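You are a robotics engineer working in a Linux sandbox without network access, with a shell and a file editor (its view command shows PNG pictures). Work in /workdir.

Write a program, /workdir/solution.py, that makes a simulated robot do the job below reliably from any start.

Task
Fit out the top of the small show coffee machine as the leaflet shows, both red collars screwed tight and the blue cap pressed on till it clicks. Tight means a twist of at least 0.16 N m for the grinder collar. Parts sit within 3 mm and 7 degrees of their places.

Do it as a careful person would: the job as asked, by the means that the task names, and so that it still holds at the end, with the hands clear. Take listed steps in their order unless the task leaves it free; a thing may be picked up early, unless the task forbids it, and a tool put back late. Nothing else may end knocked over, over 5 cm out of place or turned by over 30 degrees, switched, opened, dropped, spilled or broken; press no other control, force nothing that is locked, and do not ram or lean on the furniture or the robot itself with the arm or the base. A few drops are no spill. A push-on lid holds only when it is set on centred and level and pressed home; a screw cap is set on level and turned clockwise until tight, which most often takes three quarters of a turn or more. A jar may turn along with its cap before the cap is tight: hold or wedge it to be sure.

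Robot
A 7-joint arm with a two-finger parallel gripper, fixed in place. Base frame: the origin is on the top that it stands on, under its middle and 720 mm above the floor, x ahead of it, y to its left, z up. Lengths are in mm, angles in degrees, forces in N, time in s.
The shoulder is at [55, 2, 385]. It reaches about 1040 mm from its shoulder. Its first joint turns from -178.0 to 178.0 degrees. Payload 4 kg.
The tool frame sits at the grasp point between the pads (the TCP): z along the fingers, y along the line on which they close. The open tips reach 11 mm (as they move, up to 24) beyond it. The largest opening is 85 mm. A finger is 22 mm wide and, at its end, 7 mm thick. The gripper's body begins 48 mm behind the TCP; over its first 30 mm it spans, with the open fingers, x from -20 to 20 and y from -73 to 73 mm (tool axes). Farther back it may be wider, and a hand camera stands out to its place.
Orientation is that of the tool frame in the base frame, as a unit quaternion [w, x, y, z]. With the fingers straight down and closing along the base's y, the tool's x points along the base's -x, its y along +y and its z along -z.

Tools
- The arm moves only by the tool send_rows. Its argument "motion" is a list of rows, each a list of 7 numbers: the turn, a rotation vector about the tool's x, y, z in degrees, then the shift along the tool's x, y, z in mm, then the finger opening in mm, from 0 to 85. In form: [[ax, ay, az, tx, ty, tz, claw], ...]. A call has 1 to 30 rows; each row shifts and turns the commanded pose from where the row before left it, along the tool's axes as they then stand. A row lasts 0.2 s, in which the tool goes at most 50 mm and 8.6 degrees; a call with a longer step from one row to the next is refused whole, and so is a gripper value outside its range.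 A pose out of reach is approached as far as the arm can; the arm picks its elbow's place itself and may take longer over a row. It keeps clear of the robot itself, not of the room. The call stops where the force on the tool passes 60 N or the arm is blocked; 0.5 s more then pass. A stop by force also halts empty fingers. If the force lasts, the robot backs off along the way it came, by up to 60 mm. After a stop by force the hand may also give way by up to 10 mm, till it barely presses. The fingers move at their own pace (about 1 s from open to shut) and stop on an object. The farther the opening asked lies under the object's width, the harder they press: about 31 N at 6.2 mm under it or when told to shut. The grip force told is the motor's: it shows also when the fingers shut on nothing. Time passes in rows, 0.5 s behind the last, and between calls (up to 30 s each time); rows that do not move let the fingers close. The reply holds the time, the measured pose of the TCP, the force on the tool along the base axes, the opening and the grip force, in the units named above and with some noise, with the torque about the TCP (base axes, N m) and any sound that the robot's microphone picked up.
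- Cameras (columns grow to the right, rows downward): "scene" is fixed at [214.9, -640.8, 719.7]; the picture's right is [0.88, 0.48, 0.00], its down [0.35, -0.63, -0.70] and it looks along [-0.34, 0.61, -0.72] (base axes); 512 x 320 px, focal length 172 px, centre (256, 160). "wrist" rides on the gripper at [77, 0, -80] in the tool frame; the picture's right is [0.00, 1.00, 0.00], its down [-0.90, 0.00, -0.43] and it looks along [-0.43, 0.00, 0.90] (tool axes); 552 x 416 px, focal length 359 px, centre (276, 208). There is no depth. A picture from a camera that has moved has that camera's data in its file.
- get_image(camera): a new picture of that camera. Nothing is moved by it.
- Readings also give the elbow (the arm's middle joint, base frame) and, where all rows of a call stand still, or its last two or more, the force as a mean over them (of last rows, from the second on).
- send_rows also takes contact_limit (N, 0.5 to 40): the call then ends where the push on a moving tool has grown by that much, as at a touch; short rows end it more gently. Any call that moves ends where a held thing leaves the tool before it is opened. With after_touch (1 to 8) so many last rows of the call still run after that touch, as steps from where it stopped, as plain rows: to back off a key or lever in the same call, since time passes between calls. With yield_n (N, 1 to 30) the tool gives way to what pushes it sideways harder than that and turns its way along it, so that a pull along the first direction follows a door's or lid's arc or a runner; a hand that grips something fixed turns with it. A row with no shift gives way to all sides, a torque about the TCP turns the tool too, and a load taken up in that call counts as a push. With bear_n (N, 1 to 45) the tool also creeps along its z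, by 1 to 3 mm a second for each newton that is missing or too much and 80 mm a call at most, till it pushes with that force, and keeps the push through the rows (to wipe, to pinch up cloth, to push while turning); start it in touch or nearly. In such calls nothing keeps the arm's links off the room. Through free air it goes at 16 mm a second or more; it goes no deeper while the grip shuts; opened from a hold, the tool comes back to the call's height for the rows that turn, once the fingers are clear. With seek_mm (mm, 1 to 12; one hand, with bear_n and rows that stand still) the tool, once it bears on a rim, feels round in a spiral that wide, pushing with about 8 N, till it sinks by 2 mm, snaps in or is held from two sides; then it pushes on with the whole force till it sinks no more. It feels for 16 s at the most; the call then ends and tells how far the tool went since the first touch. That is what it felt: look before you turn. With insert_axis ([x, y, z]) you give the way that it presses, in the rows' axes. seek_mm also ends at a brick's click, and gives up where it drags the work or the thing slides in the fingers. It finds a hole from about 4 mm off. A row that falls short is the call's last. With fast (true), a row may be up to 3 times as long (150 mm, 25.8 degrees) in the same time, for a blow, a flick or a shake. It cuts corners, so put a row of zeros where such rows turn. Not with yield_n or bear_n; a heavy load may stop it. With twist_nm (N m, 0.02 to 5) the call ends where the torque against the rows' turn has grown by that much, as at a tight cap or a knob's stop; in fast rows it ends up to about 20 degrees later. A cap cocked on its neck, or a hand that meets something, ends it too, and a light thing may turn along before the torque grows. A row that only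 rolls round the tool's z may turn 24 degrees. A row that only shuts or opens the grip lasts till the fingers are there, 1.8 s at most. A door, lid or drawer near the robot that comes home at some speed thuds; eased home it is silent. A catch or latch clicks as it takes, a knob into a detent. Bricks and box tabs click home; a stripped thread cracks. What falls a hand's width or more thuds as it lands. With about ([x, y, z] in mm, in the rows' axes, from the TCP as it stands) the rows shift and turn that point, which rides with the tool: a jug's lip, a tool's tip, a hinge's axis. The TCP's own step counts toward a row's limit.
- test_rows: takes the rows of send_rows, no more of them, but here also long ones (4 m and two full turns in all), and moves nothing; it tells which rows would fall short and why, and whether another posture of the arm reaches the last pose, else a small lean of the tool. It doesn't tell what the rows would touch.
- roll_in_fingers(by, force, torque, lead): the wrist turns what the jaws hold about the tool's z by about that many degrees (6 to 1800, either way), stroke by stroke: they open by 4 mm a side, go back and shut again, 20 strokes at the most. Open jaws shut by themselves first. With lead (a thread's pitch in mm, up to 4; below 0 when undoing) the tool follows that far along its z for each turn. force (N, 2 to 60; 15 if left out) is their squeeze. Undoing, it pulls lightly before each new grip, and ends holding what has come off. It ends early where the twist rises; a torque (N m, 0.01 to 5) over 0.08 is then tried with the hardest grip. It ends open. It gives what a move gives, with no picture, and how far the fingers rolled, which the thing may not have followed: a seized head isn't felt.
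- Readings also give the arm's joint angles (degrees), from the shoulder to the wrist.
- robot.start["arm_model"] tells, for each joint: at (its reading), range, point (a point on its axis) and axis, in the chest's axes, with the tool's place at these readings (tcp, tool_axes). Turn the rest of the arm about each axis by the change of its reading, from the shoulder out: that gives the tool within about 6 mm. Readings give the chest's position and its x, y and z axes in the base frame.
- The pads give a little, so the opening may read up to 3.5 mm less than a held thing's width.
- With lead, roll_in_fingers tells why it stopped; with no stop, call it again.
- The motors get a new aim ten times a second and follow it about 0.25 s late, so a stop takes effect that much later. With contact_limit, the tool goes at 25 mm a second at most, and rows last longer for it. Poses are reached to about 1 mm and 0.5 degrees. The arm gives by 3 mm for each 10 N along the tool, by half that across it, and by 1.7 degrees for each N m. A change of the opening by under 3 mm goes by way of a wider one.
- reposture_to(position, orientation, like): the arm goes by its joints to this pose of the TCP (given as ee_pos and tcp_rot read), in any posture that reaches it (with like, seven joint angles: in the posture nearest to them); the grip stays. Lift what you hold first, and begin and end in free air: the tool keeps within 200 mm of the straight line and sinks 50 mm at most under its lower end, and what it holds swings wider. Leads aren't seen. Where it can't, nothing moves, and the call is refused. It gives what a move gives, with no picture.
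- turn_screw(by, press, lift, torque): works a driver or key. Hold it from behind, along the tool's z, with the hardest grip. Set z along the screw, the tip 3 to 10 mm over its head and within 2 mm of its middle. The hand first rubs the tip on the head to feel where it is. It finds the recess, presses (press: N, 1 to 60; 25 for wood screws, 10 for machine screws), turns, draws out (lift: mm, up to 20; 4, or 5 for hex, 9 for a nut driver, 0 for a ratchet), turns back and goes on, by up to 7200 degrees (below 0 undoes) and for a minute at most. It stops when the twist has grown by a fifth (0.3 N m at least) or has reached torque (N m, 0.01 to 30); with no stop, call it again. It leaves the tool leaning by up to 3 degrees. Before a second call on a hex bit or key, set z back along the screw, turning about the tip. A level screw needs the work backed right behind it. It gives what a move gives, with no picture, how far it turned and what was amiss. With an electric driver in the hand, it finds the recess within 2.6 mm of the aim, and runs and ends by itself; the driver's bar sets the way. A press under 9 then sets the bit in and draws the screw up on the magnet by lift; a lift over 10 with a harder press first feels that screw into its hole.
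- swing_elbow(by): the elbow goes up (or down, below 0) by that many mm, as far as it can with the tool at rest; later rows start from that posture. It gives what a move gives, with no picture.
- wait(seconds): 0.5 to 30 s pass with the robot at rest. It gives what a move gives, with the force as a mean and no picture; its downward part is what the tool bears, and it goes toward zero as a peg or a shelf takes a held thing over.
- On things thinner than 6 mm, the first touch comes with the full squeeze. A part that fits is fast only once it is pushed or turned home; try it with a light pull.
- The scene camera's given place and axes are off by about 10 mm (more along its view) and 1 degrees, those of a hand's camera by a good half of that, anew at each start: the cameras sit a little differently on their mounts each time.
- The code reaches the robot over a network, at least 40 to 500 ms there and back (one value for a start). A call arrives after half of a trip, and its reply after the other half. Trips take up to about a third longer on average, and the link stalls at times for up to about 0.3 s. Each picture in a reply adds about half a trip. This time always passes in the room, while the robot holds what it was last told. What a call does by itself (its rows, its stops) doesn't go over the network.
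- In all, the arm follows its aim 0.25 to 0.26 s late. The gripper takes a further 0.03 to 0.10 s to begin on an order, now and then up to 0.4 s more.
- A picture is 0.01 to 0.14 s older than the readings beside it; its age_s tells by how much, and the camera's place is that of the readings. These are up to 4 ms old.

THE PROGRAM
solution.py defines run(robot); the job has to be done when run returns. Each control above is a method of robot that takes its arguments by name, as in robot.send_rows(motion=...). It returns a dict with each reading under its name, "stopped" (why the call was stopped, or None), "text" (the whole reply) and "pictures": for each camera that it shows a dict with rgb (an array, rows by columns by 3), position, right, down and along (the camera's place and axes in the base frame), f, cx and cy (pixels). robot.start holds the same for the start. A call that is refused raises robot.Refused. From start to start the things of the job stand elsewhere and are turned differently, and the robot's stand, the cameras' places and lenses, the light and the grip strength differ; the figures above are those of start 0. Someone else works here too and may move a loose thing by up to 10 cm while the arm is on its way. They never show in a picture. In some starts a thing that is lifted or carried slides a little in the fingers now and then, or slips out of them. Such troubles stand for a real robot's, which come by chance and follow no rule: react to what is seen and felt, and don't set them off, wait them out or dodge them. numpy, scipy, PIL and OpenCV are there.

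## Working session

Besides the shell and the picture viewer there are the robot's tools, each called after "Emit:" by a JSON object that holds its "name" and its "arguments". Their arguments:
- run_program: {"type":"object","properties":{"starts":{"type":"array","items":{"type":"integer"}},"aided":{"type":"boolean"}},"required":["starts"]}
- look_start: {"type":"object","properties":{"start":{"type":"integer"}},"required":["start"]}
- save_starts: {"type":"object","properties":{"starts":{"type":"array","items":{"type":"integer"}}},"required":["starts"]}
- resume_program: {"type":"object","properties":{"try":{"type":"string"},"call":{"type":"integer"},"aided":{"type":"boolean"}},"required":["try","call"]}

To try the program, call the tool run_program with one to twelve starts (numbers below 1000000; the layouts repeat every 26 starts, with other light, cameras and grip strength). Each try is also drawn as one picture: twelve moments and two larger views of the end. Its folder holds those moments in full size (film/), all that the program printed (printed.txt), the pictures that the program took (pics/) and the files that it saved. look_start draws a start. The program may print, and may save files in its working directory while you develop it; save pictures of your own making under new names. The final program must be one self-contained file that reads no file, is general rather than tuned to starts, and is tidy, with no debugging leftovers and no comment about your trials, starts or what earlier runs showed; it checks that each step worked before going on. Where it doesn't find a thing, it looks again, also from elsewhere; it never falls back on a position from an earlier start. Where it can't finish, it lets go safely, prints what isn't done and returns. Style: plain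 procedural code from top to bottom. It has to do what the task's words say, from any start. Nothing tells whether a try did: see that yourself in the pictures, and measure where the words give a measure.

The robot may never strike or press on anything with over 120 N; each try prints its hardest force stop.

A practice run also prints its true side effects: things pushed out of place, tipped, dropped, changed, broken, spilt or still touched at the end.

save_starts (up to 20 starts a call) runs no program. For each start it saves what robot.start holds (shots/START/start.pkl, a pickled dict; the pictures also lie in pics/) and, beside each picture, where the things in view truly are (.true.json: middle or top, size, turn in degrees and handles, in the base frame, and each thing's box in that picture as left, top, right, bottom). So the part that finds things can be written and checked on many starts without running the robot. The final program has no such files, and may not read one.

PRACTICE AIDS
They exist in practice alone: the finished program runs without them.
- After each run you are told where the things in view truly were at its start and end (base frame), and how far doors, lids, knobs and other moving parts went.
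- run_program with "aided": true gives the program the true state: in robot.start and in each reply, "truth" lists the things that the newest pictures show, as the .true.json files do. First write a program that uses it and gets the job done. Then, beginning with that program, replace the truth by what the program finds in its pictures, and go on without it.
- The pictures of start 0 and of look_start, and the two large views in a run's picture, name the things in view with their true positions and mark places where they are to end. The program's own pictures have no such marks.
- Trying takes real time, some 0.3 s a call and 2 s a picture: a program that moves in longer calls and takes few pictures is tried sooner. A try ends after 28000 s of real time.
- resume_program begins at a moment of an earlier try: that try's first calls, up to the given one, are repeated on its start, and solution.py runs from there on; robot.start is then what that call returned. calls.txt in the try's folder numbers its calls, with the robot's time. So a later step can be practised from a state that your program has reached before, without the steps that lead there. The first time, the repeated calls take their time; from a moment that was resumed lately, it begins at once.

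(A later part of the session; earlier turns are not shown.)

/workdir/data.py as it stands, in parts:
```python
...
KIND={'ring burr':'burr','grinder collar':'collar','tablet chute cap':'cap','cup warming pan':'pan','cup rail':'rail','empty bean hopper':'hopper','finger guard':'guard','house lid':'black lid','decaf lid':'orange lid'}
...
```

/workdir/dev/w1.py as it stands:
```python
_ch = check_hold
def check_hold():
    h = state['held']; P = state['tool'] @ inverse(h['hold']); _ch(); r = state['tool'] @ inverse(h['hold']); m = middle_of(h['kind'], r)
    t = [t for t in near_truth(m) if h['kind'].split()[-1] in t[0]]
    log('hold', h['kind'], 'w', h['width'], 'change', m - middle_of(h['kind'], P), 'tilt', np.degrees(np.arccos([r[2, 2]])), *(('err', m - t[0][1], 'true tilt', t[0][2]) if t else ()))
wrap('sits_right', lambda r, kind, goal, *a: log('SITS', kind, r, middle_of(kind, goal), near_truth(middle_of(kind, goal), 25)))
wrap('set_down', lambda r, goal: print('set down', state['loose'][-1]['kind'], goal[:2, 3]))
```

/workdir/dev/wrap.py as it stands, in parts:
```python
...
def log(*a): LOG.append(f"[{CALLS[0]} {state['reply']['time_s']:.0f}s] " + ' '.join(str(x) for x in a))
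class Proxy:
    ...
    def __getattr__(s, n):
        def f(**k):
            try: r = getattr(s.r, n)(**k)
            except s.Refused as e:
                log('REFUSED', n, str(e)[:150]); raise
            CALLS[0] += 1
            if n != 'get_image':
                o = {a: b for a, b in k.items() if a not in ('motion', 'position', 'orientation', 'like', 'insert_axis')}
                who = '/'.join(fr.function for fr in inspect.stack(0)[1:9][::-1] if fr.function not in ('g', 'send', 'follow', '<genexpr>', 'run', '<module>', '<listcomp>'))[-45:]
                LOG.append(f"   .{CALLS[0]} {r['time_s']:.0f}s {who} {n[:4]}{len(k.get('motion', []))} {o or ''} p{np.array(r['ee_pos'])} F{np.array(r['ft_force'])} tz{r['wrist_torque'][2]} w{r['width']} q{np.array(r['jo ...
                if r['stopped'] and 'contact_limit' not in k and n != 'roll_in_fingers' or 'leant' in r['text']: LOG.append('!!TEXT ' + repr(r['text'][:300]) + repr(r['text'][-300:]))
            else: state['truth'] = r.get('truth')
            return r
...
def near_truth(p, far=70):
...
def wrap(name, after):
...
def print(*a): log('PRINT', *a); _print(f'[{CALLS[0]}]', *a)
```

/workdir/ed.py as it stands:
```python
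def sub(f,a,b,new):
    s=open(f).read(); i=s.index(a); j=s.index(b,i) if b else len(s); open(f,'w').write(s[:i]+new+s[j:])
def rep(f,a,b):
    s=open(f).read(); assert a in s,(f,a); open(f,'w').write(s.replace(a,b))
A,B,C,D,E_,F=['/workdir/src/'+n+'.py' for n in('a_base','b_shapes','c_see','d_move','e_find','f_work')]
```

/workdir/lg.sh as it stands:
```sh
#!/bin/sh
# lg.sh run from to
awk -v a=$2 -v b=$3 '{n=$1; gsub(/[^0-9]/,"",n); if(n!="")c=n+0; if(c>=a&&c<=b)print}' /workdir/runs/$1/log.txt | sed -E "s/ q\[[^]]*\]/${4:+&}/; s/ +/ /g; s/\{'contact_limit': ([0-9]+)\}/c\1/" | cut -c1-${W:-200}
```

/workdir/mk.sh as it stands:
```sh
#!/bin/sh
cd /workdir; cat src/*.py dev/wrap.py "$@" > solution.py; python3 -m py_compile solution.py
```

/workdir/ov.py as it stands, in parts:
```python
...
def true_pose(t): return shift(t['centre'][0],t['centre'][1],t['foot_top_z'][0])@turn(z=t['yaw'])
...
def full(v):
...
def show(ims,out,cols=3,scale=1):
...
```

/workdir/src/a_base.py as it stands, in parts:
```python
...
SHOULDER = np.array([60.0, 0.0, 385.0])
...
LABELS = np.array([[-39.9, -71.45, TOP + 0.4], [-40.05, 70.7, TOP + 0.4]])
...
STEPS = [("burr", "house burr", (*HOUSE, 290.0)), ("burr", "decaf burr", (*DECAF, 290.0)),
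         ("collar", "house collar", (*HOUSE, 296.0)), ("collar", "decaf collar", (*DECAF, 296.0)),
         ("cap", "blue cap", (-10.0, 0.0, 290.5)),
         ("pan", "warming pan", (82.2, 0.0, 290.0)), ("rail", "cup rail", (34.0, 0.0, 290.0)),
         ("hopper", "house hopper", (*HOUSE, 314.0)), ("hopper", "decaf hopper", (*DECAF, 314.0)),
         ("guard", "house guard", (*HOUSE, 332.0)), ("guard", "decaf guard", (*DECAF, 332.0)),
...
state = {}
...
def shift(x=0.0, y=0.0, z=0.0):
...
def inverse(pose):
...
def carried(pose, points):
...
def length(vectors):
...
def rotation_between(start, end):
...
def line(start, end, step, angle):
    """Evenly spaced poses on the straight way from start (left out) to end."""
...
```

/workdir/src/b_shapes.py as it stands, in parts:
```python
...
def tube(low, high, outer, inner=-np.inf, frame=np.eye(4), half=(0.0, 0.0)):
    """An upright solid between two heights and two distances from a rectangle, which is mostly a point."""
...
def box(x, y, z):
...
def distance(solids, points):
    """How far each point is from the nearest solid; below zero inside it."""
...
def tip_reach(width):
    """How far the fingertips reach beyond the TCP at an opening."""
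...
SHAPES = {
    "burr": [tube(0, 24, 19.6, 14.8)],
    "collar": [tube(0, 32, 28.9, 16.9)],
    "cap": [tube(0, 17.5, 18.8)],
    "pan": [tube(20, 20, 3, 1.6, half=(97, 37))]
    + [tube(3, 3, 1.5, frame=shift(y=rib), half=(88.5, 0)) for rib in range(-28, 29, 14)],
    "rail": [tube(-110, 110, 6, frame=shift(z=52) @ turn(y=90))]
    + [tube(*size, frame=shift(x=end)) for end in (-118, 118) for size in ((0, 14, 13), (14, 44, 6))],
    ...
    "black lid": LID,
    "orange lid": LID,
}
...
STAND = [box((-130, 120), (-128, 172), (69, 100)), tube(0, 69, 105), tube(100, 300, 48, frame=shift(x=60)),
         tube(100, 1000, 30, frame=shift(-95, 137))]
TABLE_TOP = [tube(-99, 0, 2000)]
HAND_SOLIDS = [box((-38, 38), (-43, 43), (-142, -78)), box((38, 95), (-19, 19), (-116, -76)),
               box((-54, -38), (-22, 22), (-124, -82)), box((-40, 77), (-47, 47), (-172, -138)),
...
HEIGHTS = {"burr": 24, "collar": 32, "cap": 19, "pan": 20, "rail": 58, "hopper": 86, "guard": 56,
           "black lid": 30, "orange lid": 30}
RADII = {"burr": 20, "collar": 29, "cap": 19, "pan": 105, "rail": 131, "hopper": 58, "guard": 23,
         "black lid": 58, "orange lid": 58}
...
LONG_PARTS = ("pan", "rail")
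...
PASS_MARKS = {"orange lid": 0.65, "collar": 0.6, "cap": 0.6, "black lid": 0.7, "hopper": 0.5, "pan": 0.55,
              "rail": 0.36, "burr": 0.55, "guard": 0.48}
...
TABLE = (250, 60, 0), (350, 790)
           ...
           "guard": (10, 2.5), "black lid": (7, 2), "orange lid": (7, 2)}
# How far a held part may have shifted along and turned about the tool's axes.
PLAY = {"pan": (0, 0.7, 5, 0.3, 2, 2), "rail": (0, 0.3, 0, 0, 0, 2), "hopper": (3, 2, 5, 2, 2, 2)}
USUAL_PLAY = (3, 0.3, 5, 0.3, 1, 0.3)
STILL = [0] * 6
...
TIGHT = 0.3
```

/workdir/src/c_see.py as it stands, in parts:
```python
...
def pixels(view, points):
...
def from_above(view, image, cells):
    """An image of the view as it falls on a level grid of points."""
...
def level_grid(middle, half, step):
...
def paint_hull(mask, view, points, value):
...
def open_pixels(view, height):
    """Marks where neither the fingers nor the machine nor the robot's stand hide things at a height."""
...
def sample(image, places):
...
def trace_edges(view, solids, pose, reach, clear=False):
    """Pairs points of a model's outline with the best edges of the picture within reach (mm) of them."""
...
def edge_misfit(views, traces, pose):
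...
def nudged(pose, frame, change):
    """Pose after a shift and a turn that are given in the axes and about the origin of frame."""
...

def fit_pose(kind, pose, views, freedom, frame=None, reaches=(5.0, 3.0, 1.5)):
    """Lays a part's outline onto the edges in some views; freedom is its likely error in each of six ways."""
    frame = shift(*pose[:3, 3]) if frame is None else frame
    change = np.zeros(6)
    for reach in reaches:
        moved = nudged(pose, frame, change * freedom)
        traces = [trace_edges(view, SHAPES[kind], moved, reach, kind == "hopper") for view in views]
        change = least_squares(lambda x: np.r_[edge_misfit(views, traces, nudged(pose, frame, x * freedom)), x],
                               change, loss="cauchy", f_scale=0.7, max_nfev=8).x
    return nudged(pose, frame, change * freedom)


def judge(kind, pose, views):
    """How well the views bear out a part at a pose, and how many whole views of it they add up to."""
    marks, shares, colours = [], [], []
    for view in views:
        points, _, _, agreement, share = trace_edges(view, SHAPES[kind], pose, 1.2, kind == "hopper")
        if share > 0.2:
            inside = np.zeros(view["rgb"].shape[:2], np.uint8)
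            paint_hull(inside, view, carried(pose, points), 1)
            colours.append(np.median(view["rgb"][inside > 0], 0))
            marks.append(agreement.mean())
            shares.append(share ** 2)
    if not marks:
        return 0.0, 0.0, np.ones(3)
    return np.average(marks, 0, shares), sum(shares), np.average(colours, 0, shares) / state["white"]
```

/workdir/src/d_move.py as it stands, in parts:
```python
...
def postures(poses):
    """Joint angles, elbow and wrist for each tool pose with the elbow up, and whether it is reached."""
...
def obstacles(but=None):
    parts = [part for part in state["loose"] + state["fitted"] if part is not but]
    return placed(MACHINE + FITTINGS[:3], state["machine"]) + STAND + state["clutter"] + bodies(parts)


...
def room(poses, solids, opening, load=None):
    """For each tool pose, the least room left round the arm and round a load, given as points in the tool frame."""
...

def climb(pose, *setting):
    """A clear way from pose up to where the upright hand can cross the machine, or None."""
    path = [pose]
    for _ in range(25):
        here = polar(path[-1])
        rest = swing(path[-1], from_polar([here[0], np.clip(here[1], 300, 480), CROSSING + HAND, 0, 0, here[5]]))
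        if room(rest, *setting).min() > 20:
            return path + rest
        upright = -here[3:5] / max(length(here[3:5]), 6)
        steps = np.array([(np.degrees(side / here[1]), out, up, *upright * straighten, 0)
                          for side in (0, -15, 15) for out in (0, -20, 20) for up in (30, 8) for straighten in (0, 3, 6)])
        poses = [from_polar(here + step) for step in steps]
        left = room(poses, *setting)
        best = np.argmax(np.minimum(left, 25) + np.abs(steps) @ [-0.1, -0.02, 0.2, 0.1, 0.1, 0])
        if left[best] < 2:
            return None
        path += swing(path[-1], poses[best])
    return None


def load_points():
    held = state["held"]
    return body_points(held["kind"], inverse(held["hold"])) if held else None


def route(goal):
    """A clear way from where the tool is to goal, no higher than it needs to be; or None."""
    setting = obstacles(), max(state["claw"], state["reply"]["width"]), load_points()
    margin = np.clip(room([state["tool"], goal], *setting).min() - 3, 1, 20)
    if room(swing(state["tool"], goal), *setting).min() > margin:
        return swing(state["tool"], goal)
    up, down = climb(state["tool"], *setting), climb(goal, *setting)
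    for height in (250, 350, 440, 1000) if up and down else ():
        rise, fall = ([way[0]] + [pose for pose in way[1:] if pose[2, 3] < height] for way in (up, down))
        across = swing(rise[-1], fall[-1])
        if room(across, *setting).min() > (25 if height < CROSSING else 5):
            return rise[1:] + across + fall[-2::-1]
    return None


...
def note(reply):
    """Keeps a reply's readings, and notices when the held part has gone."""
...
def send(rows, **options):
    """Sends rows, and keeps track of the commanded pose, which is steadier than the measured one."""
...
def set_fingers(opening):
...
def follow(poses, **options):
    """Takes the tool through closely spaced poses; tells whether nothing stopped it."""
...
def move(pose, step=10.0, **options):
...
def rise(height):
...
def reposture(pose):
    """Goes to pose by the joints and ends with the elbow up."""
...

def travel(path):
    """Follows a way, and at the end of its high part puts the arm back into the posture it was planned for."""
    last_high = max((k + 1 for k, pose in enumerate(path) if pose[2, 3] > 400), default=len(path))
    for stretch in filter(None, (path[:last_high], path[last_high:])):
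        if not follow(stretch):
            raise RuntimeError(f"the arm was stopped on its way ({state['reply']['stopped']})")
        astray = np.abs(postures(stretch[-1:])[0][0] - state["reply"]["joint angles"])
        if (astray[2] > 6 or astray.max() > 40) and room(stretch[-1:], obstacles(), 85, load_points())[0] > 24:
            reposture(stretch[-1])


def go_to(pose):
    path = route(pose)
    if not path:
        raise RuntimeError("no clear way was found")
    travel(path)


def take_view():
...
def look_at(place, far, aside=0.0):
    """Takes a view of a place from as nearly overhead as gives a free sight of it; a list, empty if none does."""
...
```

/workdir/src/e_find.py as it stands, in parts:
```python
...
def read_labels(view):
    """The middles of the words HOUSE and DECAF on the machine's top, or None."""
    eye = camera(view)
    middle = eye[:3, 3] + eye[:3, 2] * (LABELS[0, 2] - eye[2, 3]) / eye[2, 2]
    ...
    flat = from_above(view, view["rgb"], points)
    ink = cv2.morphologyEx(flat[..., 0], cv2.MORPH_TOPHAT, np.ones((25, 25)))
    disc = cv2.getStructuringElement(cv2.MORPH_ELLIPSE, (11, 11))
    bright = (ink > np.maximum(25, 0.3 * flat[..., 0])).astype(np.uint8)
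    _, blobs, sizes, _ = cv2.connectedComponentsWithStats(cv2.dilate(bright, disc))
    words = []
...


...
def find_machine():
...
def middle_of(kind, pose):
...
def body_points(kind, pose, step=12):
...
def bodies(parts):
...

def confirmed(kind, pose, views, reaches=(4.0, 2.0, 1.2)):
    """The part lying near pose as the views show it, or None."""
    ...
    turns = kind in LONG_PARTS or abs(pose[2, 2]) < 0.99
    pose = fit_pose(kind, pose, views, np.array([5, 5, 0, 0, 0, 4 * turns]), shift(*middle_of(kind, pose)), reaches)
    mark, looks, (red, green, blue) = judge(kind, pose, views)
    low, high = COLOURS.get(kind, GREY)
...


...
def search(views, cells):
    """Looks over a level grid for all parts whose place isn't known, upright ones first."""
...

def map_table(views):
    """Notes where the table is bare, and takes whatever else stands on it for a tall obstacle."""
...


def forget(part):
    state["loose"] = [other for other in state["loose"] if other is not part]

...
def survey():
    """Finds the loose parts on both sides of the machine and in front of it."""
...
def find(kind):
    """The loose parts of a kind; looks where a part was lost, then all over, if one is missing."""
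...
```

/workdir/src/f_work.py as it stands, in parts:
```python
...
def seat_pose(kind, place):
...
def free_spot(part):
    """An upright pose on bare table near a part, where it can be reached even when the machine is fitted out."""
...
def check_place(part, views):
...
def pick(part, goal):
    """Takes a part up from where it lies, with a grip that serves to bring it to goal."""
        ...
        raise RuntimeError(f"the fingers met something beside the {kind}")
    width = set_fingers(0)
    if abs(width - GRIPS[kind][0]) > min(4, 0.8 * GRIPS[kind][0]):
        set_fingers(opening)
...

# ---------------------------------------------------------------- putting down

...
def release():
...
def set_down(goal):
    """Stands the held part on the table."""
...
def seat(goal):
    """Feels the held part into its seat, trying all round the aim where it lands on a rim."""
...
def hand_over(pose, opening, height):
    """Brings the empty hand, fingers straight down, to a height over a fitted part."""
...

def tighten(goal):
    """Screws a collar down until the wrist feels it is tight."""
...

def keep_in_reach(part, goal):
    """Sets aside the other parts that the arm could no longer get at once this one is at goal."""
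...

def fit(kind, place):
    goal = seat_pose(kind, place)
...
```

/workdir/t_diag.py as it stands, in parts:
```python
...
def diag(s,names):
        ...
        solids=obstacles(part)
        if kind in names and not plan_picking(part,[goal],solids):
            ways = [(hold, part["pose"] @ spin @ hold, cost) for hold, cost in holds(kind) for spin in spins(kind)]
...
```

```bash
cd /workdir && python3 - <<'E'
from ed import *
rep(B,'TABLE_TOP = [tube(-99, 0, 2000)]','TABLE_TOP = [tube(-99, 0, 2000)]\nWALL = [box((-900, -195), (-2000, 2000), (0, 2000))]')
rep(D,'+ STAND + state["clutter"]','+ STAND + WALL + state["clutter"]')
rep(B,'tube(-110, 110, 6, frame','tube(-110, 110, 5.65, frame')
rep(B,'''PLAY = {"pan": (0, 0.7, 5, 0.3, 2, 2), "rail": (0, 0.3, 0, 0, 0, 2), "hopper": (3, 2, 5, 2, 2, 2)}
USUAL_PLAY = (3, 0.3, 5, 0.3, 1, 0.3)''','''PLAY = {"pan": (0, 0.5, 5, 0, 2, 2), "rail": (0, 0.3, 0, 0, 0, 2), "hopper": (3, 1, 5, 1, 1, 2)}
USUAL_PLAY = (3, 0.2, 5, 0, 0.7, 0)''')
rep(C,'''        change = least_squares(lambda x: np.r_[edge_misfit(views, traces, nudged(pose, frame, x * freedom)), x],
                               change, loss="cauchy", f_scale=0.7, max_nfev=8).x''','''        change = least_squares(lambda x: np.r_[edge_misfit(views, traces, nudged(pose, frame, x * freedom)),
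                                               np.tile(x / 6, 36)], change, loss="cauchy", f_scale=0.7, max_nfev=8).x''')
rep(C,'def judge(','''def best_fit(kind, poses, views, freedom, frame):
    """The best of the fits that begin at several poses."""
    fits = [fit_pose(kind, pose, views, np.array(freedom), frame) for pose in poses]
    return max(fits, key=lambda pose: judge(kind, pose, views)[0])


def judge(''')
rep(C,'def fit_pose(kind, pose, views, freedom, frame=None, reaches=(5.0, 3.0, 1.5)):','def fit_pose(kind, pose, views, freedom, frame):')
rep(C,'''    frame = shift(*pose[:3, 3]) if frame is None else frame
''','')
rep(C,'for reach in reaches:','for reach in (3.5, 2.0, 1.2):')
rep(E_,', reaches=(4.0, 2.0, 1.2)):','):')
rep(E_,'''    pose = fit_pose(kind, pose, views, np.array([5, 5, 0, 0, 0, 4 * turns]), shift(*middle_of(kind, pose)), reaches)
''','''    starts = [pose @ shift(y=aside) for aside in ((0, -3, 3) if kind == "pan" else (0,))]
    pose = best_fit(kind, starts, views, (5, 5, 0, 0, 0, 4 * turns), shift(*middle_of(kind, pose)))
''')
sub(D,'def travel','def go_to','''def travel(path):
    """Follows a way, and puts the arm back into the posture it was planned for whenever the elbow strays."""
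    for stretch in np.array_split(path, len(path) // 11 + 1):
        if not follow(list(stretch)):
            raise RuntimeError(f"the arm was stopped on its way ({state['reply']['stopped']})")
        joints, elbow, _, _ = postures(stretch[-1:])
        astray = length(elbow - state["reply"]["elbow"]) > 40 or np.abs(joints - state["reply"]["joint angles"]).max() > 30
        if astray and room(stretch[-1:], *setting())[0] > 15:
            reposture(stretch[-1])


''')
sub(D,'def load_points','def route','''def setting():
    """What the arm must keep clear of, how wide its fingers are and the points of what they hold."""
    held = state["held"]
    load = body_points(held["kind"], inverse(held["hold"])) if held else None
    return obstacles(), max(state["claw"], state["reply"]["width"]), load


''')
s=open(D).read()
s=s.replace('    setting = obstacles(), max(state["claw"], state["reply"]["width"]), load_points()\n','    scene = setting()\n').replace('*setting)','*scene)')
open(D,'w').write(s)
sub(F,'def check_hold','# ---------------------------------------------------------------- putting down','''def check_hold():
    """Measures how the part sits in the fingers, where it may have slid."""
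    held, views = state["held"], [take_view()]
    play = PLAY.get(held["kind"], USUAL_PLAY)
    starts = [shift(z=-slide * play[2]) @ state["tool"] @ inverse(held["hold"]) for slide in (0, 0.8, 1.6)]
    held["hold"] = inverse(best_fit(held["kind"], starts, views, play, state["tool"] @ shift(z=12))) @ state["tool"]


''')
rep(F,'''    width = set_fingers(0)
    if abs(''','''    check_place(dict(part), [take_view()])
    width = set_fingers(0)
    if abs(''')
rep(F,'check_place(dict(part), [take_view()])','check_place(part, views + [take_view()])')
sub(F,'def tighten','def keep_in_reach','''def roll(degrees):
    return note(state["robot"].roll_in_fingers(by=degrees, force=30, torque=TIGHT, lead=2 if degrees > 0 else -2))


def tighten(goal):
    """Screws a collar down until the wrist feels it is tight; backs it off first if it has jammed."""
    for jammed in (False, True):
        hand_over(goal, 74, 18 + tip_reach(58))
        if jammed:
            roll(-360)
        for _ in range(5):
            if roll(1800)["stopped"]:
                break
        set_fingers(0)
        tight = any(send([[0, 0, 1, 0, 0, 0]] + [STILL] * 3)["wrist_torque"][2] > TIGHT for _ in range(25))
        set_fingers(74)
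        rise(75)
        if tight and sits_right("collar", goal, 0)[0]:
            return
    raise RuntimeError("the collar did not screw down tight")


def press_home(goal):
    """Presses the cap with the shut fingertips until it clicks."""
    hand_over(goal, 0, HEIGHTS["cap"] + tip_reach(0))
    for force in (20, 30, 42):
        send([STILL] * 8, bear_n=force)
        clicked = "snap" in state["sounds"] or "click" in state["sounds"]
        if clicked:
            break
    rise(60)
    set_fingers(60)
    if not (clicked and sits_right("cap", goal, 0)[0]):
        raise RuntimeError("the cap did not click home")


def sits_right(kind, goal, proud):
    """Whether a part is seen at goal or no more than proud above it, and its pose if it is seen at all."""
    middle = middle_of(kind, goal)
    views = [take_view()] if kind not in LONG_PARTS else []
    for aside in (None, -35, 35):
        views += [] if aside is None else look_at(middle, 280, aside)
        if views:
            starts = [shift(z=height) @ goal for height in (0, 3.5, 7)]
            pose = best_fit(kind, starts, views, (2, 2, 4, 1, 1, kind in LONG_PARTS), shift(*middle))
            seen = judge(kind, pose, views)[0] > 0.6 * PASS_MARKS[kind]
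            x, y, z = middle_of(kind, pose) - middle
            if seen and np.hypot(x, y) < 2.5 and -3.5 < z < 2 + proud and length(rotation_between(goal, pose)) < 5:
                return True, pose
    return False, pose if views and seen else None


''')
sub(F,'def fit(',None,'''def put_on(kind, goal):
    side = np.sign((goal - state["machine"])[1, 3])
    part = max(find(kind), key=lambda part: side * part["pose"][1, 3])
    if goal[2, 3] + HEIGHTS[kind] > SHOULDER[2]:
        keep_in_reach(part, goal)
    pick(part, goal)
    state["sounds"] = ""
    seat(goal)
    release()
    state["fitted"].append({"kind": kind, "pose": goal})


def fit(kind, goal):
    """Does one step of the leaflet, or what is left of it."""
    if not any(part["pose"] is goal for part in state["fitted"]):
        put_on(kind, goal)
    right, pose = sits_right(kind, goal, PROUD.get(kind, 0))
    if not right:
        state["fitted"].pop()
        if pose is None:
            state["lost_at"] = goal[:3, 3]
        else:
            state["loose"].append({"kind": kind, "pose": pose, "sure": True})
        raise RuntimeError(f"the {kind} does not sit in its place")
    if kind == "collar":
        tighten(goal)
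    if kind == "cap":
        press_home(goal)


def run(robot):
    state.update(robot=robot, claw=85, sounds="", mount_error=np.eye(4), held=None, lost_at=None,
                 loose=[], fitted=[], clutter=[])
    note(robot.start)
    find_machine()
    survey()
    for kind, name, place in STEPS:
        goal = seat_pose(kind, place)
        for _ in range(4):
            try:
                fit(kind, goal)
                break
            except RuntimeError as trouble:
                print(f"{name}: {trouble}")
                move(state["aim"] @ shift(z=-40), contact_limit=10)
                if state["held"]:
                    set_down(free_spot(state["held"]))
        else:
            return
    look_at(carried(state["machine"], [-20, 0, 330]), 380)
''')
rep(B,'# How far a held','# How far a part stands proud of its place until it is screwed or pressed down.\nPROUD = {"collar": 6.5, "cap": 2.0}\n# How far a held')
rep('dev/wrap.py',"""LOG.append('!!TEXT ' + repr(r['text'][:300]) + repr(r['text'][-300:]))""","""(print if 'leant' in r['text'] else log)('!!', [l for l in r['text'].split('\\n') if 'leant' in l or 'stopped' in l])""")
rep('dev/w1.py',"log('SITS', kind, r, middle_of(kind, goal), near_truth(middle_of(kind, goal), 25))","log('SITS', kind, r[0], r[1] is not None and (middle_of(kind, r[1]) - middle_of(kind, goal), rotation_between(goal, r[1])), [(np.array(t[1]) - middle_of(kind, goal), t[2]) for t in near_truth(middle_of(kind, goal), 25) if kind.split()[-1] in t[0]])")
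E
./mk.sh dev/w1.py; sed -i 's/plan_picking(part,\[goal\]/plan_picking(part,goal/' t_plan.py t_diag.py; export OMP_NUM_THREADS=1 OPENBLAS_NUM_THREADS=1; python3 t_plan.py "range(26)" | cut -c1-250
```

```text
0 y50 2s house burr 24deg [25 20]; decaf lid 24deg [40 18]
1 y-50 2s decaf guard 24deg [40 16]
2 y50 1s 
3 y0 1s **house burr [ 145 -130]; house guard 8deg [40  5]; **decaf guard [488 197]
4 y100 2s house burr 16deg [10  4]; decaf guard 24deg [40  0]
5 y-50 2s house burr 24deg [3 3]; house guard 16deg [40  4]; **decaf guard [529  80]
6 y50 1s house burr 24deg [ 8 19]; house collar 16deg [24  9]
7 y50 1s house guard 24deg [18 16]
8 y50 1s house burr 24deg [10 13]; house guard 16deg [40  8]; decaf guard 24deg [40  0]
9 y50 1s cup rail 32deg [11 23]
10 y100 2s house collar 24deg [ 7 13]
11 y50 2s house guard 24deg [40 16]; decaf guard 16deg [40  9]; house lid 24deg [40 17]
12 y100 1s house burr 24deg [21 23]; house collar 24deg [15  6]; decaf guard 24deg [40 19]
13 y50 2s **decaf hopper [ 68 313]; decaf guard 24deg [23 20]
14 y50 2s house guard 24deg [40 12]
15 y50 2s house guard 24deg [40 19]
16 y50 2s house burr 24deg [ 8 22]; blue cap 24deg [3 3]; house guard 24deg [40 13]
17 y50 2s house burr 24deg [12 17]
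18 y-50 2s decaf guard 24deg [40 19]; house lid 24deg [40 20]
19 y50 2s decaf guard 24deg [40  1]
20 y50 2s house collar 24deg [11 28]; cup rail 45deg [10  0]; house guard 24deg [40 14]
21 y50 2s 
22 y50 2s house guard 24deg [40  8]; decaf guard 24deg [24 20]
23 y50 1s cup rail 29deg [8 0]
24 y150 2s house guard 33deg [10 23]
25 y50 2s house guard 24deg [40 19]
```

Emit:
{"name": "run_program", "arguments": {"starts": [5,12,20,24], "aided": true}}

```text
start 5: the program ran to its end; ended at 1078 s after 480 calls; force stops 0; side effects: none; picture: runs/019_start5/film.png
truly, at the start (base frame, mm): cup warming pan middle [475.0, -391.0, 10.0], turned 90.0 degrees; ring burr middle [381.0, -223.0, 12.0], turned -13.0 degrees; empty bean hopper middle [257.0, -271.0, 43.0], turned 39.0 degrees; finger guard middle [416.0, -531.0, 28.0], turned -3.0 degrees; house lid middle [281.0, -519.0, 15.0], turned 95.0 degrees; finger guard middle [529.0, 80.0, 28.0], turned -10.0 degrees; decaf lid middle [317.0, 502.0, 15.0], turned -110.0 degrees; tablet chute cap middle [378.0, -287.0, 10.0], turned 78.0 degrees; grinder collar middle [377.0, -401.0, 16.0], turned 82.0 degrees
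truly, at the end (base frame, mm): cup warming pan middle [411.0, -51.0, 300.0], turned 90.0 degrees; cup rail middle [361.0, -49.0, 319.0], turned -90.0 degrees; empty bean hopper middle [237.0, -121.0, 357.0], turned 39.0 degrees; finger guard middle [236.0, -120.0, 360.0], turned -34.0 degrees; house lid middle [238.0, -121.0, 408.0], turned 34.0 degrees; empty bean hopper middle [238.0, 22.0, 357.0], turned -48.0 degrees; finger guard middle [238.0, 21.0, 360.0], turned -13.0 degrees; decaf lid middle [237.0, 21.0, 408.0], turned -171.0 degrees; tablet chute cap middle [317.0, -50.0, 300.0], turned 107.0 degrees; grinder collar middle [237.0, -122.0, 312.0], turned 100.0 degrees; grinder collar middle [237.0, 22.0, 312.0], turned -91.0 degrees
[219] warming pan: the pan is no longer where it was
[339] decaf hopper: the guard slipped out of the fingers

start 12: the program ran to its end; ended at 229 s after 123 calls; force stops 0; side effects: none; picture: runs/019_start12/film.png
truly, at the start (base frame, mm): cup rail middle [468.0, 531.0, 29.0], turned -81.0 degrees; empty bean hopper middle [231.0, -293.0, 43.0], turned 87.0 degrees; finger guard middle [474.0, -450.0, 28.0], turned -57.0 degrees; house lid middle [250.0, -481.0, 15.0], turned -161.0 degrees; ring burr middle [291.0, 478.0, 12.0], turned 20.0 degrees; empty bean hopper middle [244.0, 348.0, 43.0], turned -68.0 degrees; finger guard middle [308.0, 650.0, 28.0], turned 176.0 degrees; decaf lid middle [102.0, 521.0, 15.0], turned -70.0 degrees; grinder collar middle [171.0, -104.0, 16.0], turned 64.0 degrees; grinder collar middle [380.0, 389.0, 16.0], turned -116.0 degrees
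truly, at the end (base frame, mm): cup warming pan middle [460.0, -221.0, 10.0], turned 95.0 degrees; cup rail middle [468.0, 531.0, 29.0], turned -81.0 degrees; ring burr middle [237.0, 28.0, 302.0], turned 159.0 degrees; empty bean hopper middle [231.0, -293.0, 43.0], turned 87.0 degrees; finger guard middle [474.0, -450.0, 28.0], turned -57.0 degrees; house lid middle [250.0, -481.0, 15.0], turned -161.0 degrees; ring burr middle [236.0, 172.0, 302.0], turned -2.0 degrees; empty bean hopper middle [244.0, 348.0, 43.0], turned -68.0 degrees; finger guard middle [308.0, 650.0, 28.0], turned 176.0 degrees; decaf lid middle [102.0, 521.0, 15.0], turned -70.0 degrees; tablet chute cap middle [509.0, 23.0, 10.0], turned -93.0 degrees; grinder collar middle [171.0, -104.0, 16.0], turned 64.0 degrees; grinder collar middle [380.0, 389.0, 16.0], turned -116.0 degrees; leaflet middle [-4.0, -413.0, 133.0], turned 108.0 degrees
[113] house collar: there is no room to grip the collar
[116] house collar: there is no room to grip the collar
[119] house collar: there is no room to grip the collar
[122] house collar: there is no room to grip the collar

start 20: the program ran to its end; ended at 123 s after 59 calls; force stops 0; side effects: none; picture: runs/019_start20/film.png
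truly, at the start (base frame, mm): cup warming pan middle [499.0, -296.0, 10.0], turned 91.0 degrees; cup rail middle [212.0, 232.0, 29.0], turned -1.0 degrees; house lid middle [291.0, -509.0, 15.0], turned 146.0 degrees; ring burr middle [491.0, 276.0, 12.0], turned 2.0 degrees; empty bean hopper middle [213.0, 359.0, 43.0], turned -68.0 degrees; finger guard middle [351.0, 413.0, 28.0], turned -112.0 degrees; decaf lid middle [140.0, 556.0, 15.0], turned 39.0 degrees; grinder collar middle [453.0, 372.0, 16.0], turned 92.0 degrees
truly, at the end (base frame, mm): cup warming pan middle [499.0, -296.0, 10.0], turned 91.0 degrees; cup rail middle [212.0, 232.0, 29.0], turned -1.0 degrees; ring burr middle [262.0, -181.0, 12.0], turned 125.0 degrees; empty bean hopper middle [251.0, -308.0, 43.0], turned -89.0 degrees; finger guard middle [353.0, -187.0, 28.0], turned 160.0 degrees; house lid middle [291.0, -509.0, 15.0], turned 146.0 degrees; ring burr middle [491.0, 276.0, 12.0], turned 2.0 degrees; empty bean hopper middle [213.0, 359.0, 43.0], turned -68.0 degrees; finger guard middle [351.0, 413.0, 28.0], turned -112.0 degrees; decaf lid middle [140.0, 556.0, 15.0], turned 39.0 degrees; grinder collar middle [458.0, -132.0, 16.0], turned 80.0 degrees; grinder collar middle [453.0, 372.0, 16.0], turned 92.0 degrees
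[49] house burr: there is no room to grip the burr
[52] house burr: there is no room to grip the burr
[55] house burr: there is no room to grip the burr
[58] house burr: there is no room to grip the burr

start 24: the program ran to its end; ended at 1091 s after 483 calls; force stops 0; side effects: none; picture: runs/019_start24/film.png
truly, at the start (base frame, mm): cup warming pan middle [472.0, -109.0, 10.0], turned 84.0 degrees; cup rail middle [461.0, 407.0, 29.0], turned -127.0 degrees; ring burr middle [450.0, -285.0, 12.0], turned 14.0 degrees; empty bean hopper middle [296.0, -136.0, 43.0], turned 88.0 degrees; house lid middle [252.0, -437.0, 15.0], turned 65.0 degrees; ring burr middle [333.0, 465.0, 12.0], turned 178.0 degrees; empty bean hopper middle [86.0, 290.0, 43.0], turned -46.0 degrees; finger guard middle [208.0, 390.0, 28.0], turned -94.0 degrees; decaf lid middle [178.0, 525.0, 15.0], turned -160.0 degrees; tablet chute cap middle [373.0, -278.0, 10.0], turned -91.0 degrees; grinder collar middle [250.0, -305.0, 16.0], turned 59.0 degrees; grinder collar middle [370.0, 592.0, 16.0], turned -175.0 degrees
truly, at the end (base frame, mm): cup warming pan middle [409.0, 149.0, 300.0], turned -90.0 degrees; cup rail middle [360.0, 150.0, 319.0], turned -90.0 degrees; empty bean hopper middle [236.0, 78.0, 357.0], turned 138.0 degrees; house lid middle [252.0, -437.0, 15.0], turned 65.0 degrees; ring burr middle [237.0, 222.0, 302.0], turned 179.0 degrees; empty bean hopper middle [86.0, 290.0, 43.0], turned -46.0 degrees; finger guard middle [208.0, 390.0, 28.0], turned -94.0 degrees; decaf lid middle [178.0, 525.0, 15.0], turned -160.0 degrees; tablet chute cap middle [317.0, 150.0, 300.0], turned -10.0 degrees; grinder collar middle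 [237.0, 78.0, 312.0], turned 119.0 degrees; grinder collar middle [237.0, 222.0, 312.0], turned 176.0 degrees; coffee bag middle [-68.0, 550.0, 108.0], turned 82.0 degrees
[190] decaf collar: the collar is no longer where it was
[305] warming pan: the pan does not sit in its place
[335] warming pan: the pan does not sit in its place
[431] decaf hopper: the hopper is no longer where it was
[449] decaf hopper: the hopper is no longer where it was
[463] decaf hopper: the hopper is no longer where it was
[477] decaf hopper: the hopper is no longer where it was
```

```bash
cd /workdir && W=170 ./lg.sh 019_start24 280 375 | grep -E 'hold|SITS|lower.*stopped' | sed -E 's/F\[.*//; s/array//g'| head -40;  W=150 ./lg.sh 019_start24 441 450 | sed -E 's/F\[.*//'; cat > /tmp/a.py <<'E'
import sys; sys.path.insert(0,'/workdir')
from ov import *
lay=pickle.load(open('layouts.pkl','rb')); ims=[]
for s in (12,20):
    V=load(f'019_start{s}'); cells=level_grid((100,-400,0),(350,400),1.6)
    c=state['clutter']; print([(x['frame'][:2,3].round(),x['half'].round(),rotation_between(np.eye(4),x['frame'])[2].round()) for x in c[1::2]])
    for v in [v for v in V if v['who'][:2]==['look_at','<listcomp>'] or 'survey' in v['who']][8:10]:
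        im=np.uint8(from_above(full(v),v['rgb'],cells)).copy()
        for so in c: im[abs(distance([dict(so,low=-99)],cells))<1]=(255,0,0)
        for t in lay[s][1]:
            if t['name']=='leaflet': im[abs(distance([tube(-99,99,0.,frame=true_pose(t),half=np.array(t['size'][:2])/2)],cells))<1]=(0,255,0)
        ims.append(im)
show(ims,'pics/a.png',4,.8)
E
python3 /tmp/a.py
```

```text
[292 733s] hold pan w 80.1 change [ 0.1 0. -1. ] tilt [0.1] err [ 0.4 0.4 -0.9] true tilt 0
 .294 739s fit/put_on/seat/lower/move send12 c6 p[409.1 149.1 306.2] 
[305 760s] SITS pan False (([-0.2, -0.1, 2.6]), ([ 1.1, -0.1, -0.2])) [(([-0.2, -0. , -0. ]), 0)]
[321 788s] hold pan w 80.1 change [ 0.1 0. -3.4] tilt [0.4] err [ 0.1 1.6 -0.9] true tilt 1
[335 818s] SITS pan False (([ 0.1, -0.4, 2.3]), ([ 0.3, -0.4, 0. ])) [(([-0.2, -0. , -0. ]), 0)]
[352 847s] hold pan w 79.9 change [ 0.1 0. -2.2] tilt [0.4] err [-0.1 0.2 -0.2] true tilt 0
 .354 854s fit/put_on/seat/lower/move send12 c6 p[409.1 150. 308.7] 
[366 877s] SITS pan True (([-0.3, -1.1, 2. ]), ([ 1.6, -0.1, 0.1])) [(([-0.2, -1. , -0. ]), 0)]
 .442 1029s fit/put_on/pick/look_at/travel send6 p[ 89.1 256.9 352.5] 
 .443 1031s fit/put_on/pick/look_at/travel/reposture repo0 p[ 89. 257. 352.7] 
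 .444 1033s fit/put_on/pick/look_at/travel send6 p[ 83.8 261.7 337.5] 
 .445 1034s fit/put_on/pick/look_at/travel/reposture repo0 p[ 84.5 260.4 338.3] 
[446 1034s] place hopper [ 87.8 293. 43. ] [('empty bean hopper', [86.0, 290.0, 43.0], 0, -46.0)]
[446 1034s] plan hopper ([0.0, 0.0, -1.0], 22, array([40. , 28.3]))
 .447 1037s fit/put_on/pick/go_to/travel send7 p[ 51.1 279.5 272.6] 
 .448 1040s fit/put_on/pick/go_to/travel send6 p[ 31.2 283.9 181.8] 
[449 1040s] PRINT decaf hopper: the hopper is no longer where it was
 .450 1043s _run_module_as_main/_run_code/move send4 c10 p[ 31.4 283. 221.8] 
[(array([536., 116.]), array([43., 13.]), np.float64(90.0)), (array([-46., 590.]), array([133.,  27.]), np.float64(90.0)), (array([  42., -414.]), array([269., 115.]), np.float64(90.0))]
[(array([ 354., -168.]), array([31., 43.]), np.float64(90.0)), (array([-46., 532.]), array([127.,  27.]), np.float64(90.0)), (array([  32., -470.]), array([233., 105.]), np.float64(90.0))]
```

View /workdir/pics/a.png

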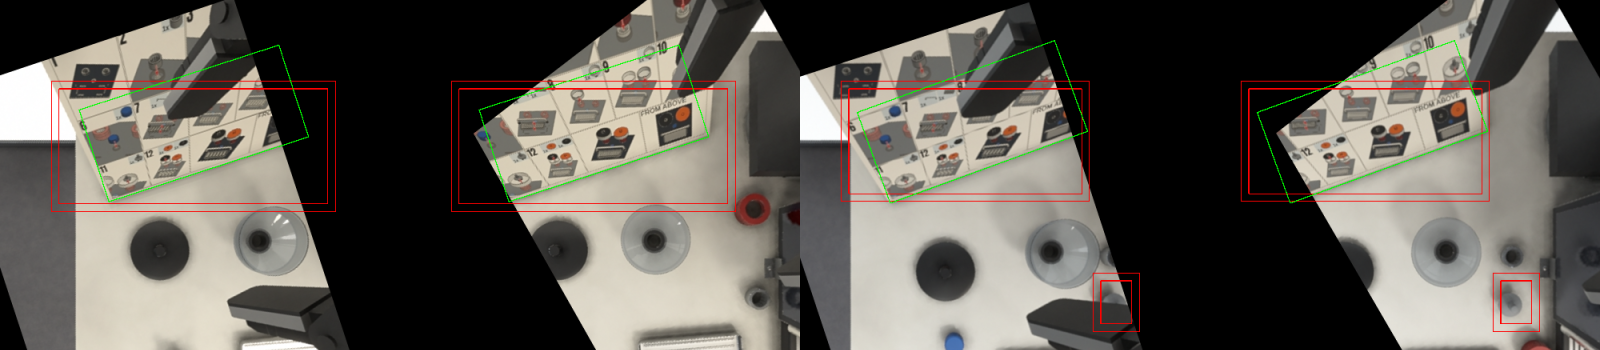

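```bash
cd /workdir && python3 - <<'E'
from ed import *
sub(E_,'def map_table','def forget','''def disc(width):
    return cv2.getStructuringElement(cv2.MORPH_ELLIPSE, (width, width))


def map_table(views):
    """Notes where the table is bare, and takes whatever else stands on it for a tall obstacle."""
    cells = level_grid(*TABLE, 2.0)
    bare, busy, calm = np.zeros((3, *cells.shape[:2]), np.uint8)
    for view in views:
        seen = open_pixels(view, 0).copy()
        for part in state["loose"]:
            paint_hull(seen, view, body_points(part["kind"], part["pose"]), 0)
        seen = cv2.erode(seen, disc(9))
        light = (view["rgb"] > 0.6 * state["white"]).all(2)
        seen, light, sharp = (from_above(view, seen * mask, cells) for mask in (True, light, abs(view["edges"]) > 0.45))
        busy |= cv2.morphologyEx(sharp, cv2.MORPH_CLOSE, disc(25))
        plain = 1 - cv2.morphologyEx(sharp | (1 - seen), cv2.MORPH_CLOSE, disc(25))
        calm |= plain
        bare |= plain & light
    bare[distance(bodies(state["loose"]), cells + [0, 0, 20]) < 40] = 1
    state["table"] = cells[::10, ::10], 2 * cv2.distanceTransform(bare, cv2.DIST_L2, 5)[::10, ::10]
    clutter = cv2.morphologyEx(busy & (1 - calm), cv2.MORPH_OPEN, disc(21))
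    state["clutter"] = []
    depth = 2 * cv2.distanceTransform(cv2.morphologyEx(clutter, cv2.MORPH_CLOSE, disc(41)), cv2.DIST_L2, 5)
    spots, radii = cells[depth > 16], depth[depth > 16]
    while len(spots):
        spot, radius = spots[radii.argmax()], radii.max()
        state["clutter"].append(tube(0, 270, radius, frame=shift(*spot)))
        uncovered = length(spots - spot) + radii > radius + 14
        spots, radii = spots[uncovered], radii[uncovered]


''')
rep(E_,'''    disc = cv2.getStructuringElement(cv2.MORPH_ELLIPSE, (11, 11))
''','')
rep(E_,'cv2.dilate(bright, disc)','cv2.dilate(bright, disc(11))')
E
cat t_find.py | head -20; cat > /tmp/a.py <<'E'
import sys; sys.path.insert(0,'/workdir')
from ov import *
V=load('019_start24'); W=[full(v) for v in V if v['call'] in(446,449)]; ims=[]
for v in W:
    P=shift(86,290); print(judge('hopper',P,[v])); pts=trace_edges(v,SHAPES['hopper'],P,1.2,True)[0]
    im=np.uint8(v['rgb']*(0.6+0.4*open_pixels(v,50)[...,None])).copy()
    for q in pixels(v,carried(P,pts)): cv2.circle(im,tuple(int(round(a)) for a in q),1,(0,255,0),-1)
    ims.append(im)
show(ims,'pics/a.png',2)
E
python3 /tmp/a.py
```

```text
from ov import *
cv2.setNumThreads(1)
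cal=pickle.load(open('cal.pkl','rb'))
def one(s):
    state['mount_error'],state['machine']=cal[s]; t0=time.time()
    V=[make_view(x['pic'],x['tool'],x['width']) for x in survey(s) if x['tag']=='survey']
    if s<9: V=V[:-1]
    cells=level_grid([270,70,0],[330,790],2.); layers={}; out=[]
    px=np.vstack([from_above(v,v['rgb'],cells)[80:280:3,::3][from_above(v,open_pixels(v,0),cells)[80:280:3,::3]>0] for v in V]); state['white']=np.median(px,0)
    for k in SHAPES:
        rests=[turn(z=a) for a in (np.arange(0,180,3.) if k in('pan','rail') else [0])]
        for P,sc in proposals(k,rests,V,cells,layers,8 if RADII[k]<30 else 4):
            W=views_of(middle_of(k,P),V)
            if not W: continue
            P=fit_pose(k,P,W,np.array([5,5,0,0,0,3*(len(rests)>1)]),reaches=(4,2)); q,n,c=judge(k,P,W)
            d,t=min(((length(P[:2,3]-t['centre'][:2]),t) for t in layout(s) if t['name'] in KIND),key=lambda e:e[0])
            out.append(dict(s=s,k=k,P=P,sc=sc,q=q,n=n,c=c,d=d,near=KIND[t['name']],ok=d<4 and KIND[t['name']]==k,e=P[:2,3]-t['centre'][:2]))
    print(s,sum(o['ok'] for o in out),state['white'],round(time.time()-t0,1),end='; ',flush=True); return out
from multiprocessing import Pool
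R=sum(Pool(2).map(one,eval(sys.argv[1])),[]); pickle.dump(R,open('cand.pkl','wb'))
(np.float64(0.4596787052455312), np.float64(1.0), array([0.54, 0.56, 0.58]))
(np.float64(0.4869994605450003), np.float64(0.8068861153276736), array([0.57, 0.6 , 0.62]))
```

View /workdir/pics/a.png

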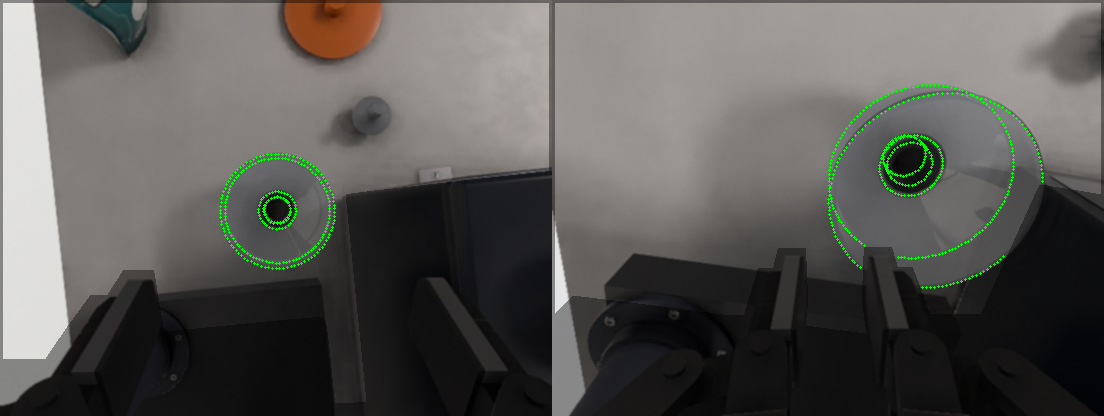

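```bash
cd /workdir && grep -h 'machine \[' runs/01[89]*/log.txt; cat > t_pl.py <<'E'
import re,glob,sys,numpy as np
np.set_printoptions(precision=1,suppress=True,linewidth=200)
for f in sorted(glob.glob(f'/workdir/runs/{sys.argv[1]}*/log.txt')):
    L=[l for l in open(f) if l.startswith('[')]; far=[];near=[]
    for a,b in zip(L,L[1:]):
        m=re.search(r"place (.*?) \[(.*?)\] \[\('.*?', \[(.*?)\]",a)
        if m:
            e=np.array(m[2].split(),float)-eval('['+m[3]+']')
            if ' plan ' in b: far.append(e[:2])
            elif ' place ' not in b: near.append(e[:2])
    if near: print(f.split('/')[3],'far',np.mean(far,0),np.abs(far).max(0),'near',np.mean(near,0),np.abs(near).max(0))
E
python3 t_pl.py '01[89]'; cat > /tmp/a.py <<'E'
import sys; sys.path.insert(0,'/workdir')
from ov import *
V=load('019_start24'); W=[full(v) for v in V if 'find_machine' in v['who']]; print(len(W),state['mount_error'][:3,3],rotation_between(np.eye(4),state['mount_error']))
ims=[]
for v in W:
    l=read_labels(v); print(v['tool'][:3,3],None if l is None else (l-carried(state['machine'],LABELS))[:,:2].ravel()); ims.append(v['rgb'])
show(ims,'pics/a.png',4,.55)
E
python3 /tmp/a.py
```

```text
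[19 31s] machine [326.4 -50.6   0. ] [0.0, 0.0, -0.22]
[21 36s] machine [327.1 100.4   0. ] [0.0, 0.0, 0.16]
[21 34s] machine [327.1  50.3   0. ] [0.0, 0.0, 0.18]
[19 32s] machine [326.6 -49.8   0. ] [0.0, 0.0, 0.0]
[21 36s] machine [327.3  50.3   0. ] [0.0, 0.0, 0.03]
[21 34s] machine [326.5  50.4   0. ] [0.0, 0.0, 0.17]
[21 41s] machine [327.4  49.7   0. ] [0.0, 0.0, -0.07]
[21 34s] machine [327.1  49.5   0. ] [0.0, 0.0, -0.03]
[19 34s] machine [326.8  99.8   0. ] [0.0, 0.0, -0.01]
[19 38s] machine [327.   50.2   0. ] [0.0, 0.0, 0.03]
[20 35s] machine [327.  149.9   0. ] [0.0, 0.0, 0.12]
[19 32s] machine [326.6 -49.9   0. ] [0.0, 0.0, -0.17]
018_start1 far [-0.4 -0.2] [0.6 0.2] near [-0.4 -0. ] [0.5 0.2]
018_start10 far [0.1 0.1] [1.6 1.1] near [-0.1  0.7] [1.9 1.3]
018_start2 far [-0.4  0.2] [0.9 0.5] near [-0.1  0. ] [0.3 0.5]
018_start5 far [-0.  0.] [0.4 0.5] near [0.1 0.2] [0.3 0.7]
018_start6 far [0.4 0.4] [1.1 2.4] near [0.3 0.3] [1.6 1.9]
018_start7 far [-0.2  0.9] [0.5 1.1] near [-0.4  0.5] [0.9 0.7]
018_start8 far [0.8 0.3] [3.6 3.3] near [0.5 0. ] [1.1 1.6]
018_start9 far [0.1 0. ] [0.9 2. ] near [ 0.1 -0.1] [1.2 1.6]
019_start12 far [ 0.5 -0.1] [1.  0.6] near [-0.2 -0.2] [0.2 0.6]
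019_start24 far [0.4 0.7] [1.8 3.5] near [-0.  0.] [0.9 1.9]
019_start5 far [-0.1  0.5] [1.5 2.2] near [-0.1  0.3] [0.5 1. ]
8 [-2.69  0.03 -3.75] [ 0.12 -0.15  0.21]
[344.6  29.7 582.9] [ 0.24 -0.02  0.11 -0.13]
[344.6  29.7 582.9] [ 0.23  0.04  0.08 -0.02]
[273.6 107.6 453.3] [-0.07  0.11 -0.07  0.14]
[285.4 144.9 419.9] [ 0.06 -0.14  0.15 -0.03]
[262.1 144.4 388.1] [ 0.02  0.37  0.04 -0.05]
[277.4 145.1 382.7] [-0.08 -0.09 -0.13  0.23]
[290.6 154.2 419.6] [-0.03 -0.19 -0.07 -0.33]
[272.5 180.5 453.9] [-0.04  0.07 -0.02 -0.03]
```

View /workdir/pics/a.png

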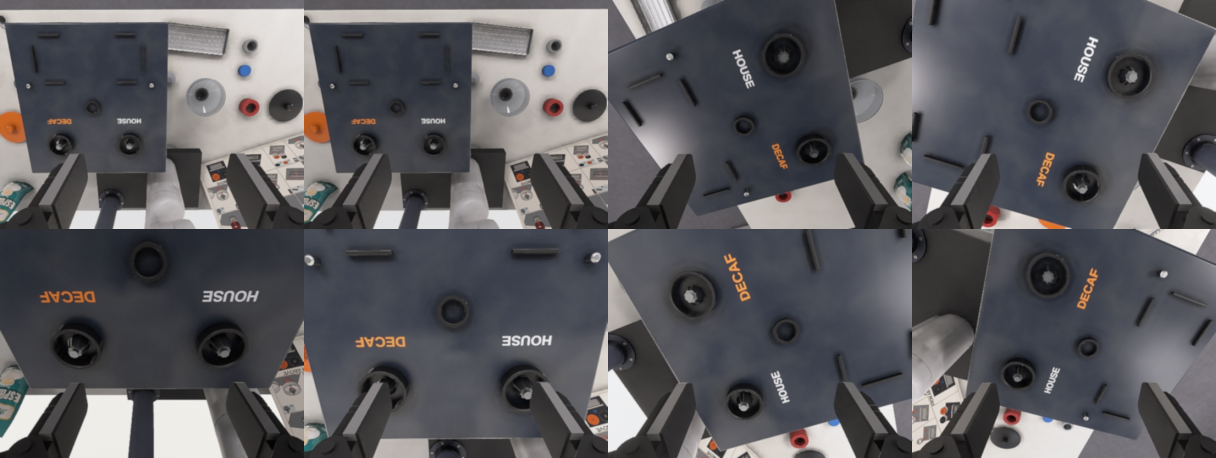

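```bash
cd /workdir && cat > t_rz.py <<'E'
from ov import *
acc={}
def add(v,k,P):
    R,H=RADII[k]+4,HEIGHTS[k]+4; st=max(R,H)/180
    r,z=np.meshgrid(np.arange(0,R,st),np.arange(-2,H,st)); a=np.radians(np.arange(0,360,12.)+np.random.rand()*12)[:,None,None]
    f=lambda a: pixels(v,carried(P,np.stack([r*np.cos(a),r*np.sin(a),z+0*a],-1)))
    u=f(a); d=f(a+.01)-u; d/=length(d)[...,None]+1e-9; sh=u.shape[:3]; U=u.reshape(-1,sh[2],2)
    g=np.sqrt(cv2.GaussianBlur(v['rgb'].mean(2),(0,0),.6)); gx,gy=(sample(cv2.Sobel(g,-1,*o),U).reshape(sh) for o in((1,0),(0,1)))
    m=sample(open_pixels(v,P[2,3]+H/2).astype('f4'),U).reshape(sh); e=abs(gx*d[...,1]-gy*d[...,0]); e=e/(e+2)
    A=acc.setdefault(k,[0,0,st]); A[0]=A[0]+(e*m).sum(0); A[1]=A[1]+m.sum(0)
for run in ('019_start24','019_start5','015_start0','016_start7','018_start8'):
    V=load(run)
    for v in V:
        if v['who'][0]=='pick':
            for t in v['truth']:
                k=KIND.get(t['name'])
                if k in('hopper','guard','burr','orange lid') and length(np.array(t['centre'])-v['tool'][:3,3])<190: add(full(v),k,true_pose(t))
ims=[]
for k,(a,n,st) in acc.items():
    m=a/(n+1); m=np.uint8(255*(m-m.min())/np.ptp(m)); im=cv2.applyColorMap(cv2.resize(m[::-1],None,fx=3,fy=3),cv2.COLORMAP_TURBO)[...,::-1].copy(); h=im.shape[0]; s=10 if k!='burr' else 5
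    for z in range(0,HEIGHTS[k]+4,s): y=int(h-((z+2)/st+.5)*3); cv2.line(im,(0,y),(999,y),(255,255,255),1); cv2.putText(im,str(z),(0,y-2),0,.4,(255,255,255))
    for r in range(s,RADII[k]+4,s): x=int((r/st+.5)*3); cv2.line(im,(x,0),(x,999),(255,255,255),1); cv2.putText(im,str(r),(x,12),0,.4,(255,255,255))
    ims.append(np.pad(im,((0,590-h),(0,6),(0,0))))
cv2.imwrite('pics/a.png',np.hstack(ims)[...,::-1])
E
OMP_NUM_THREADS=1 python3 t_rz.py
```

```text
(no output)
```

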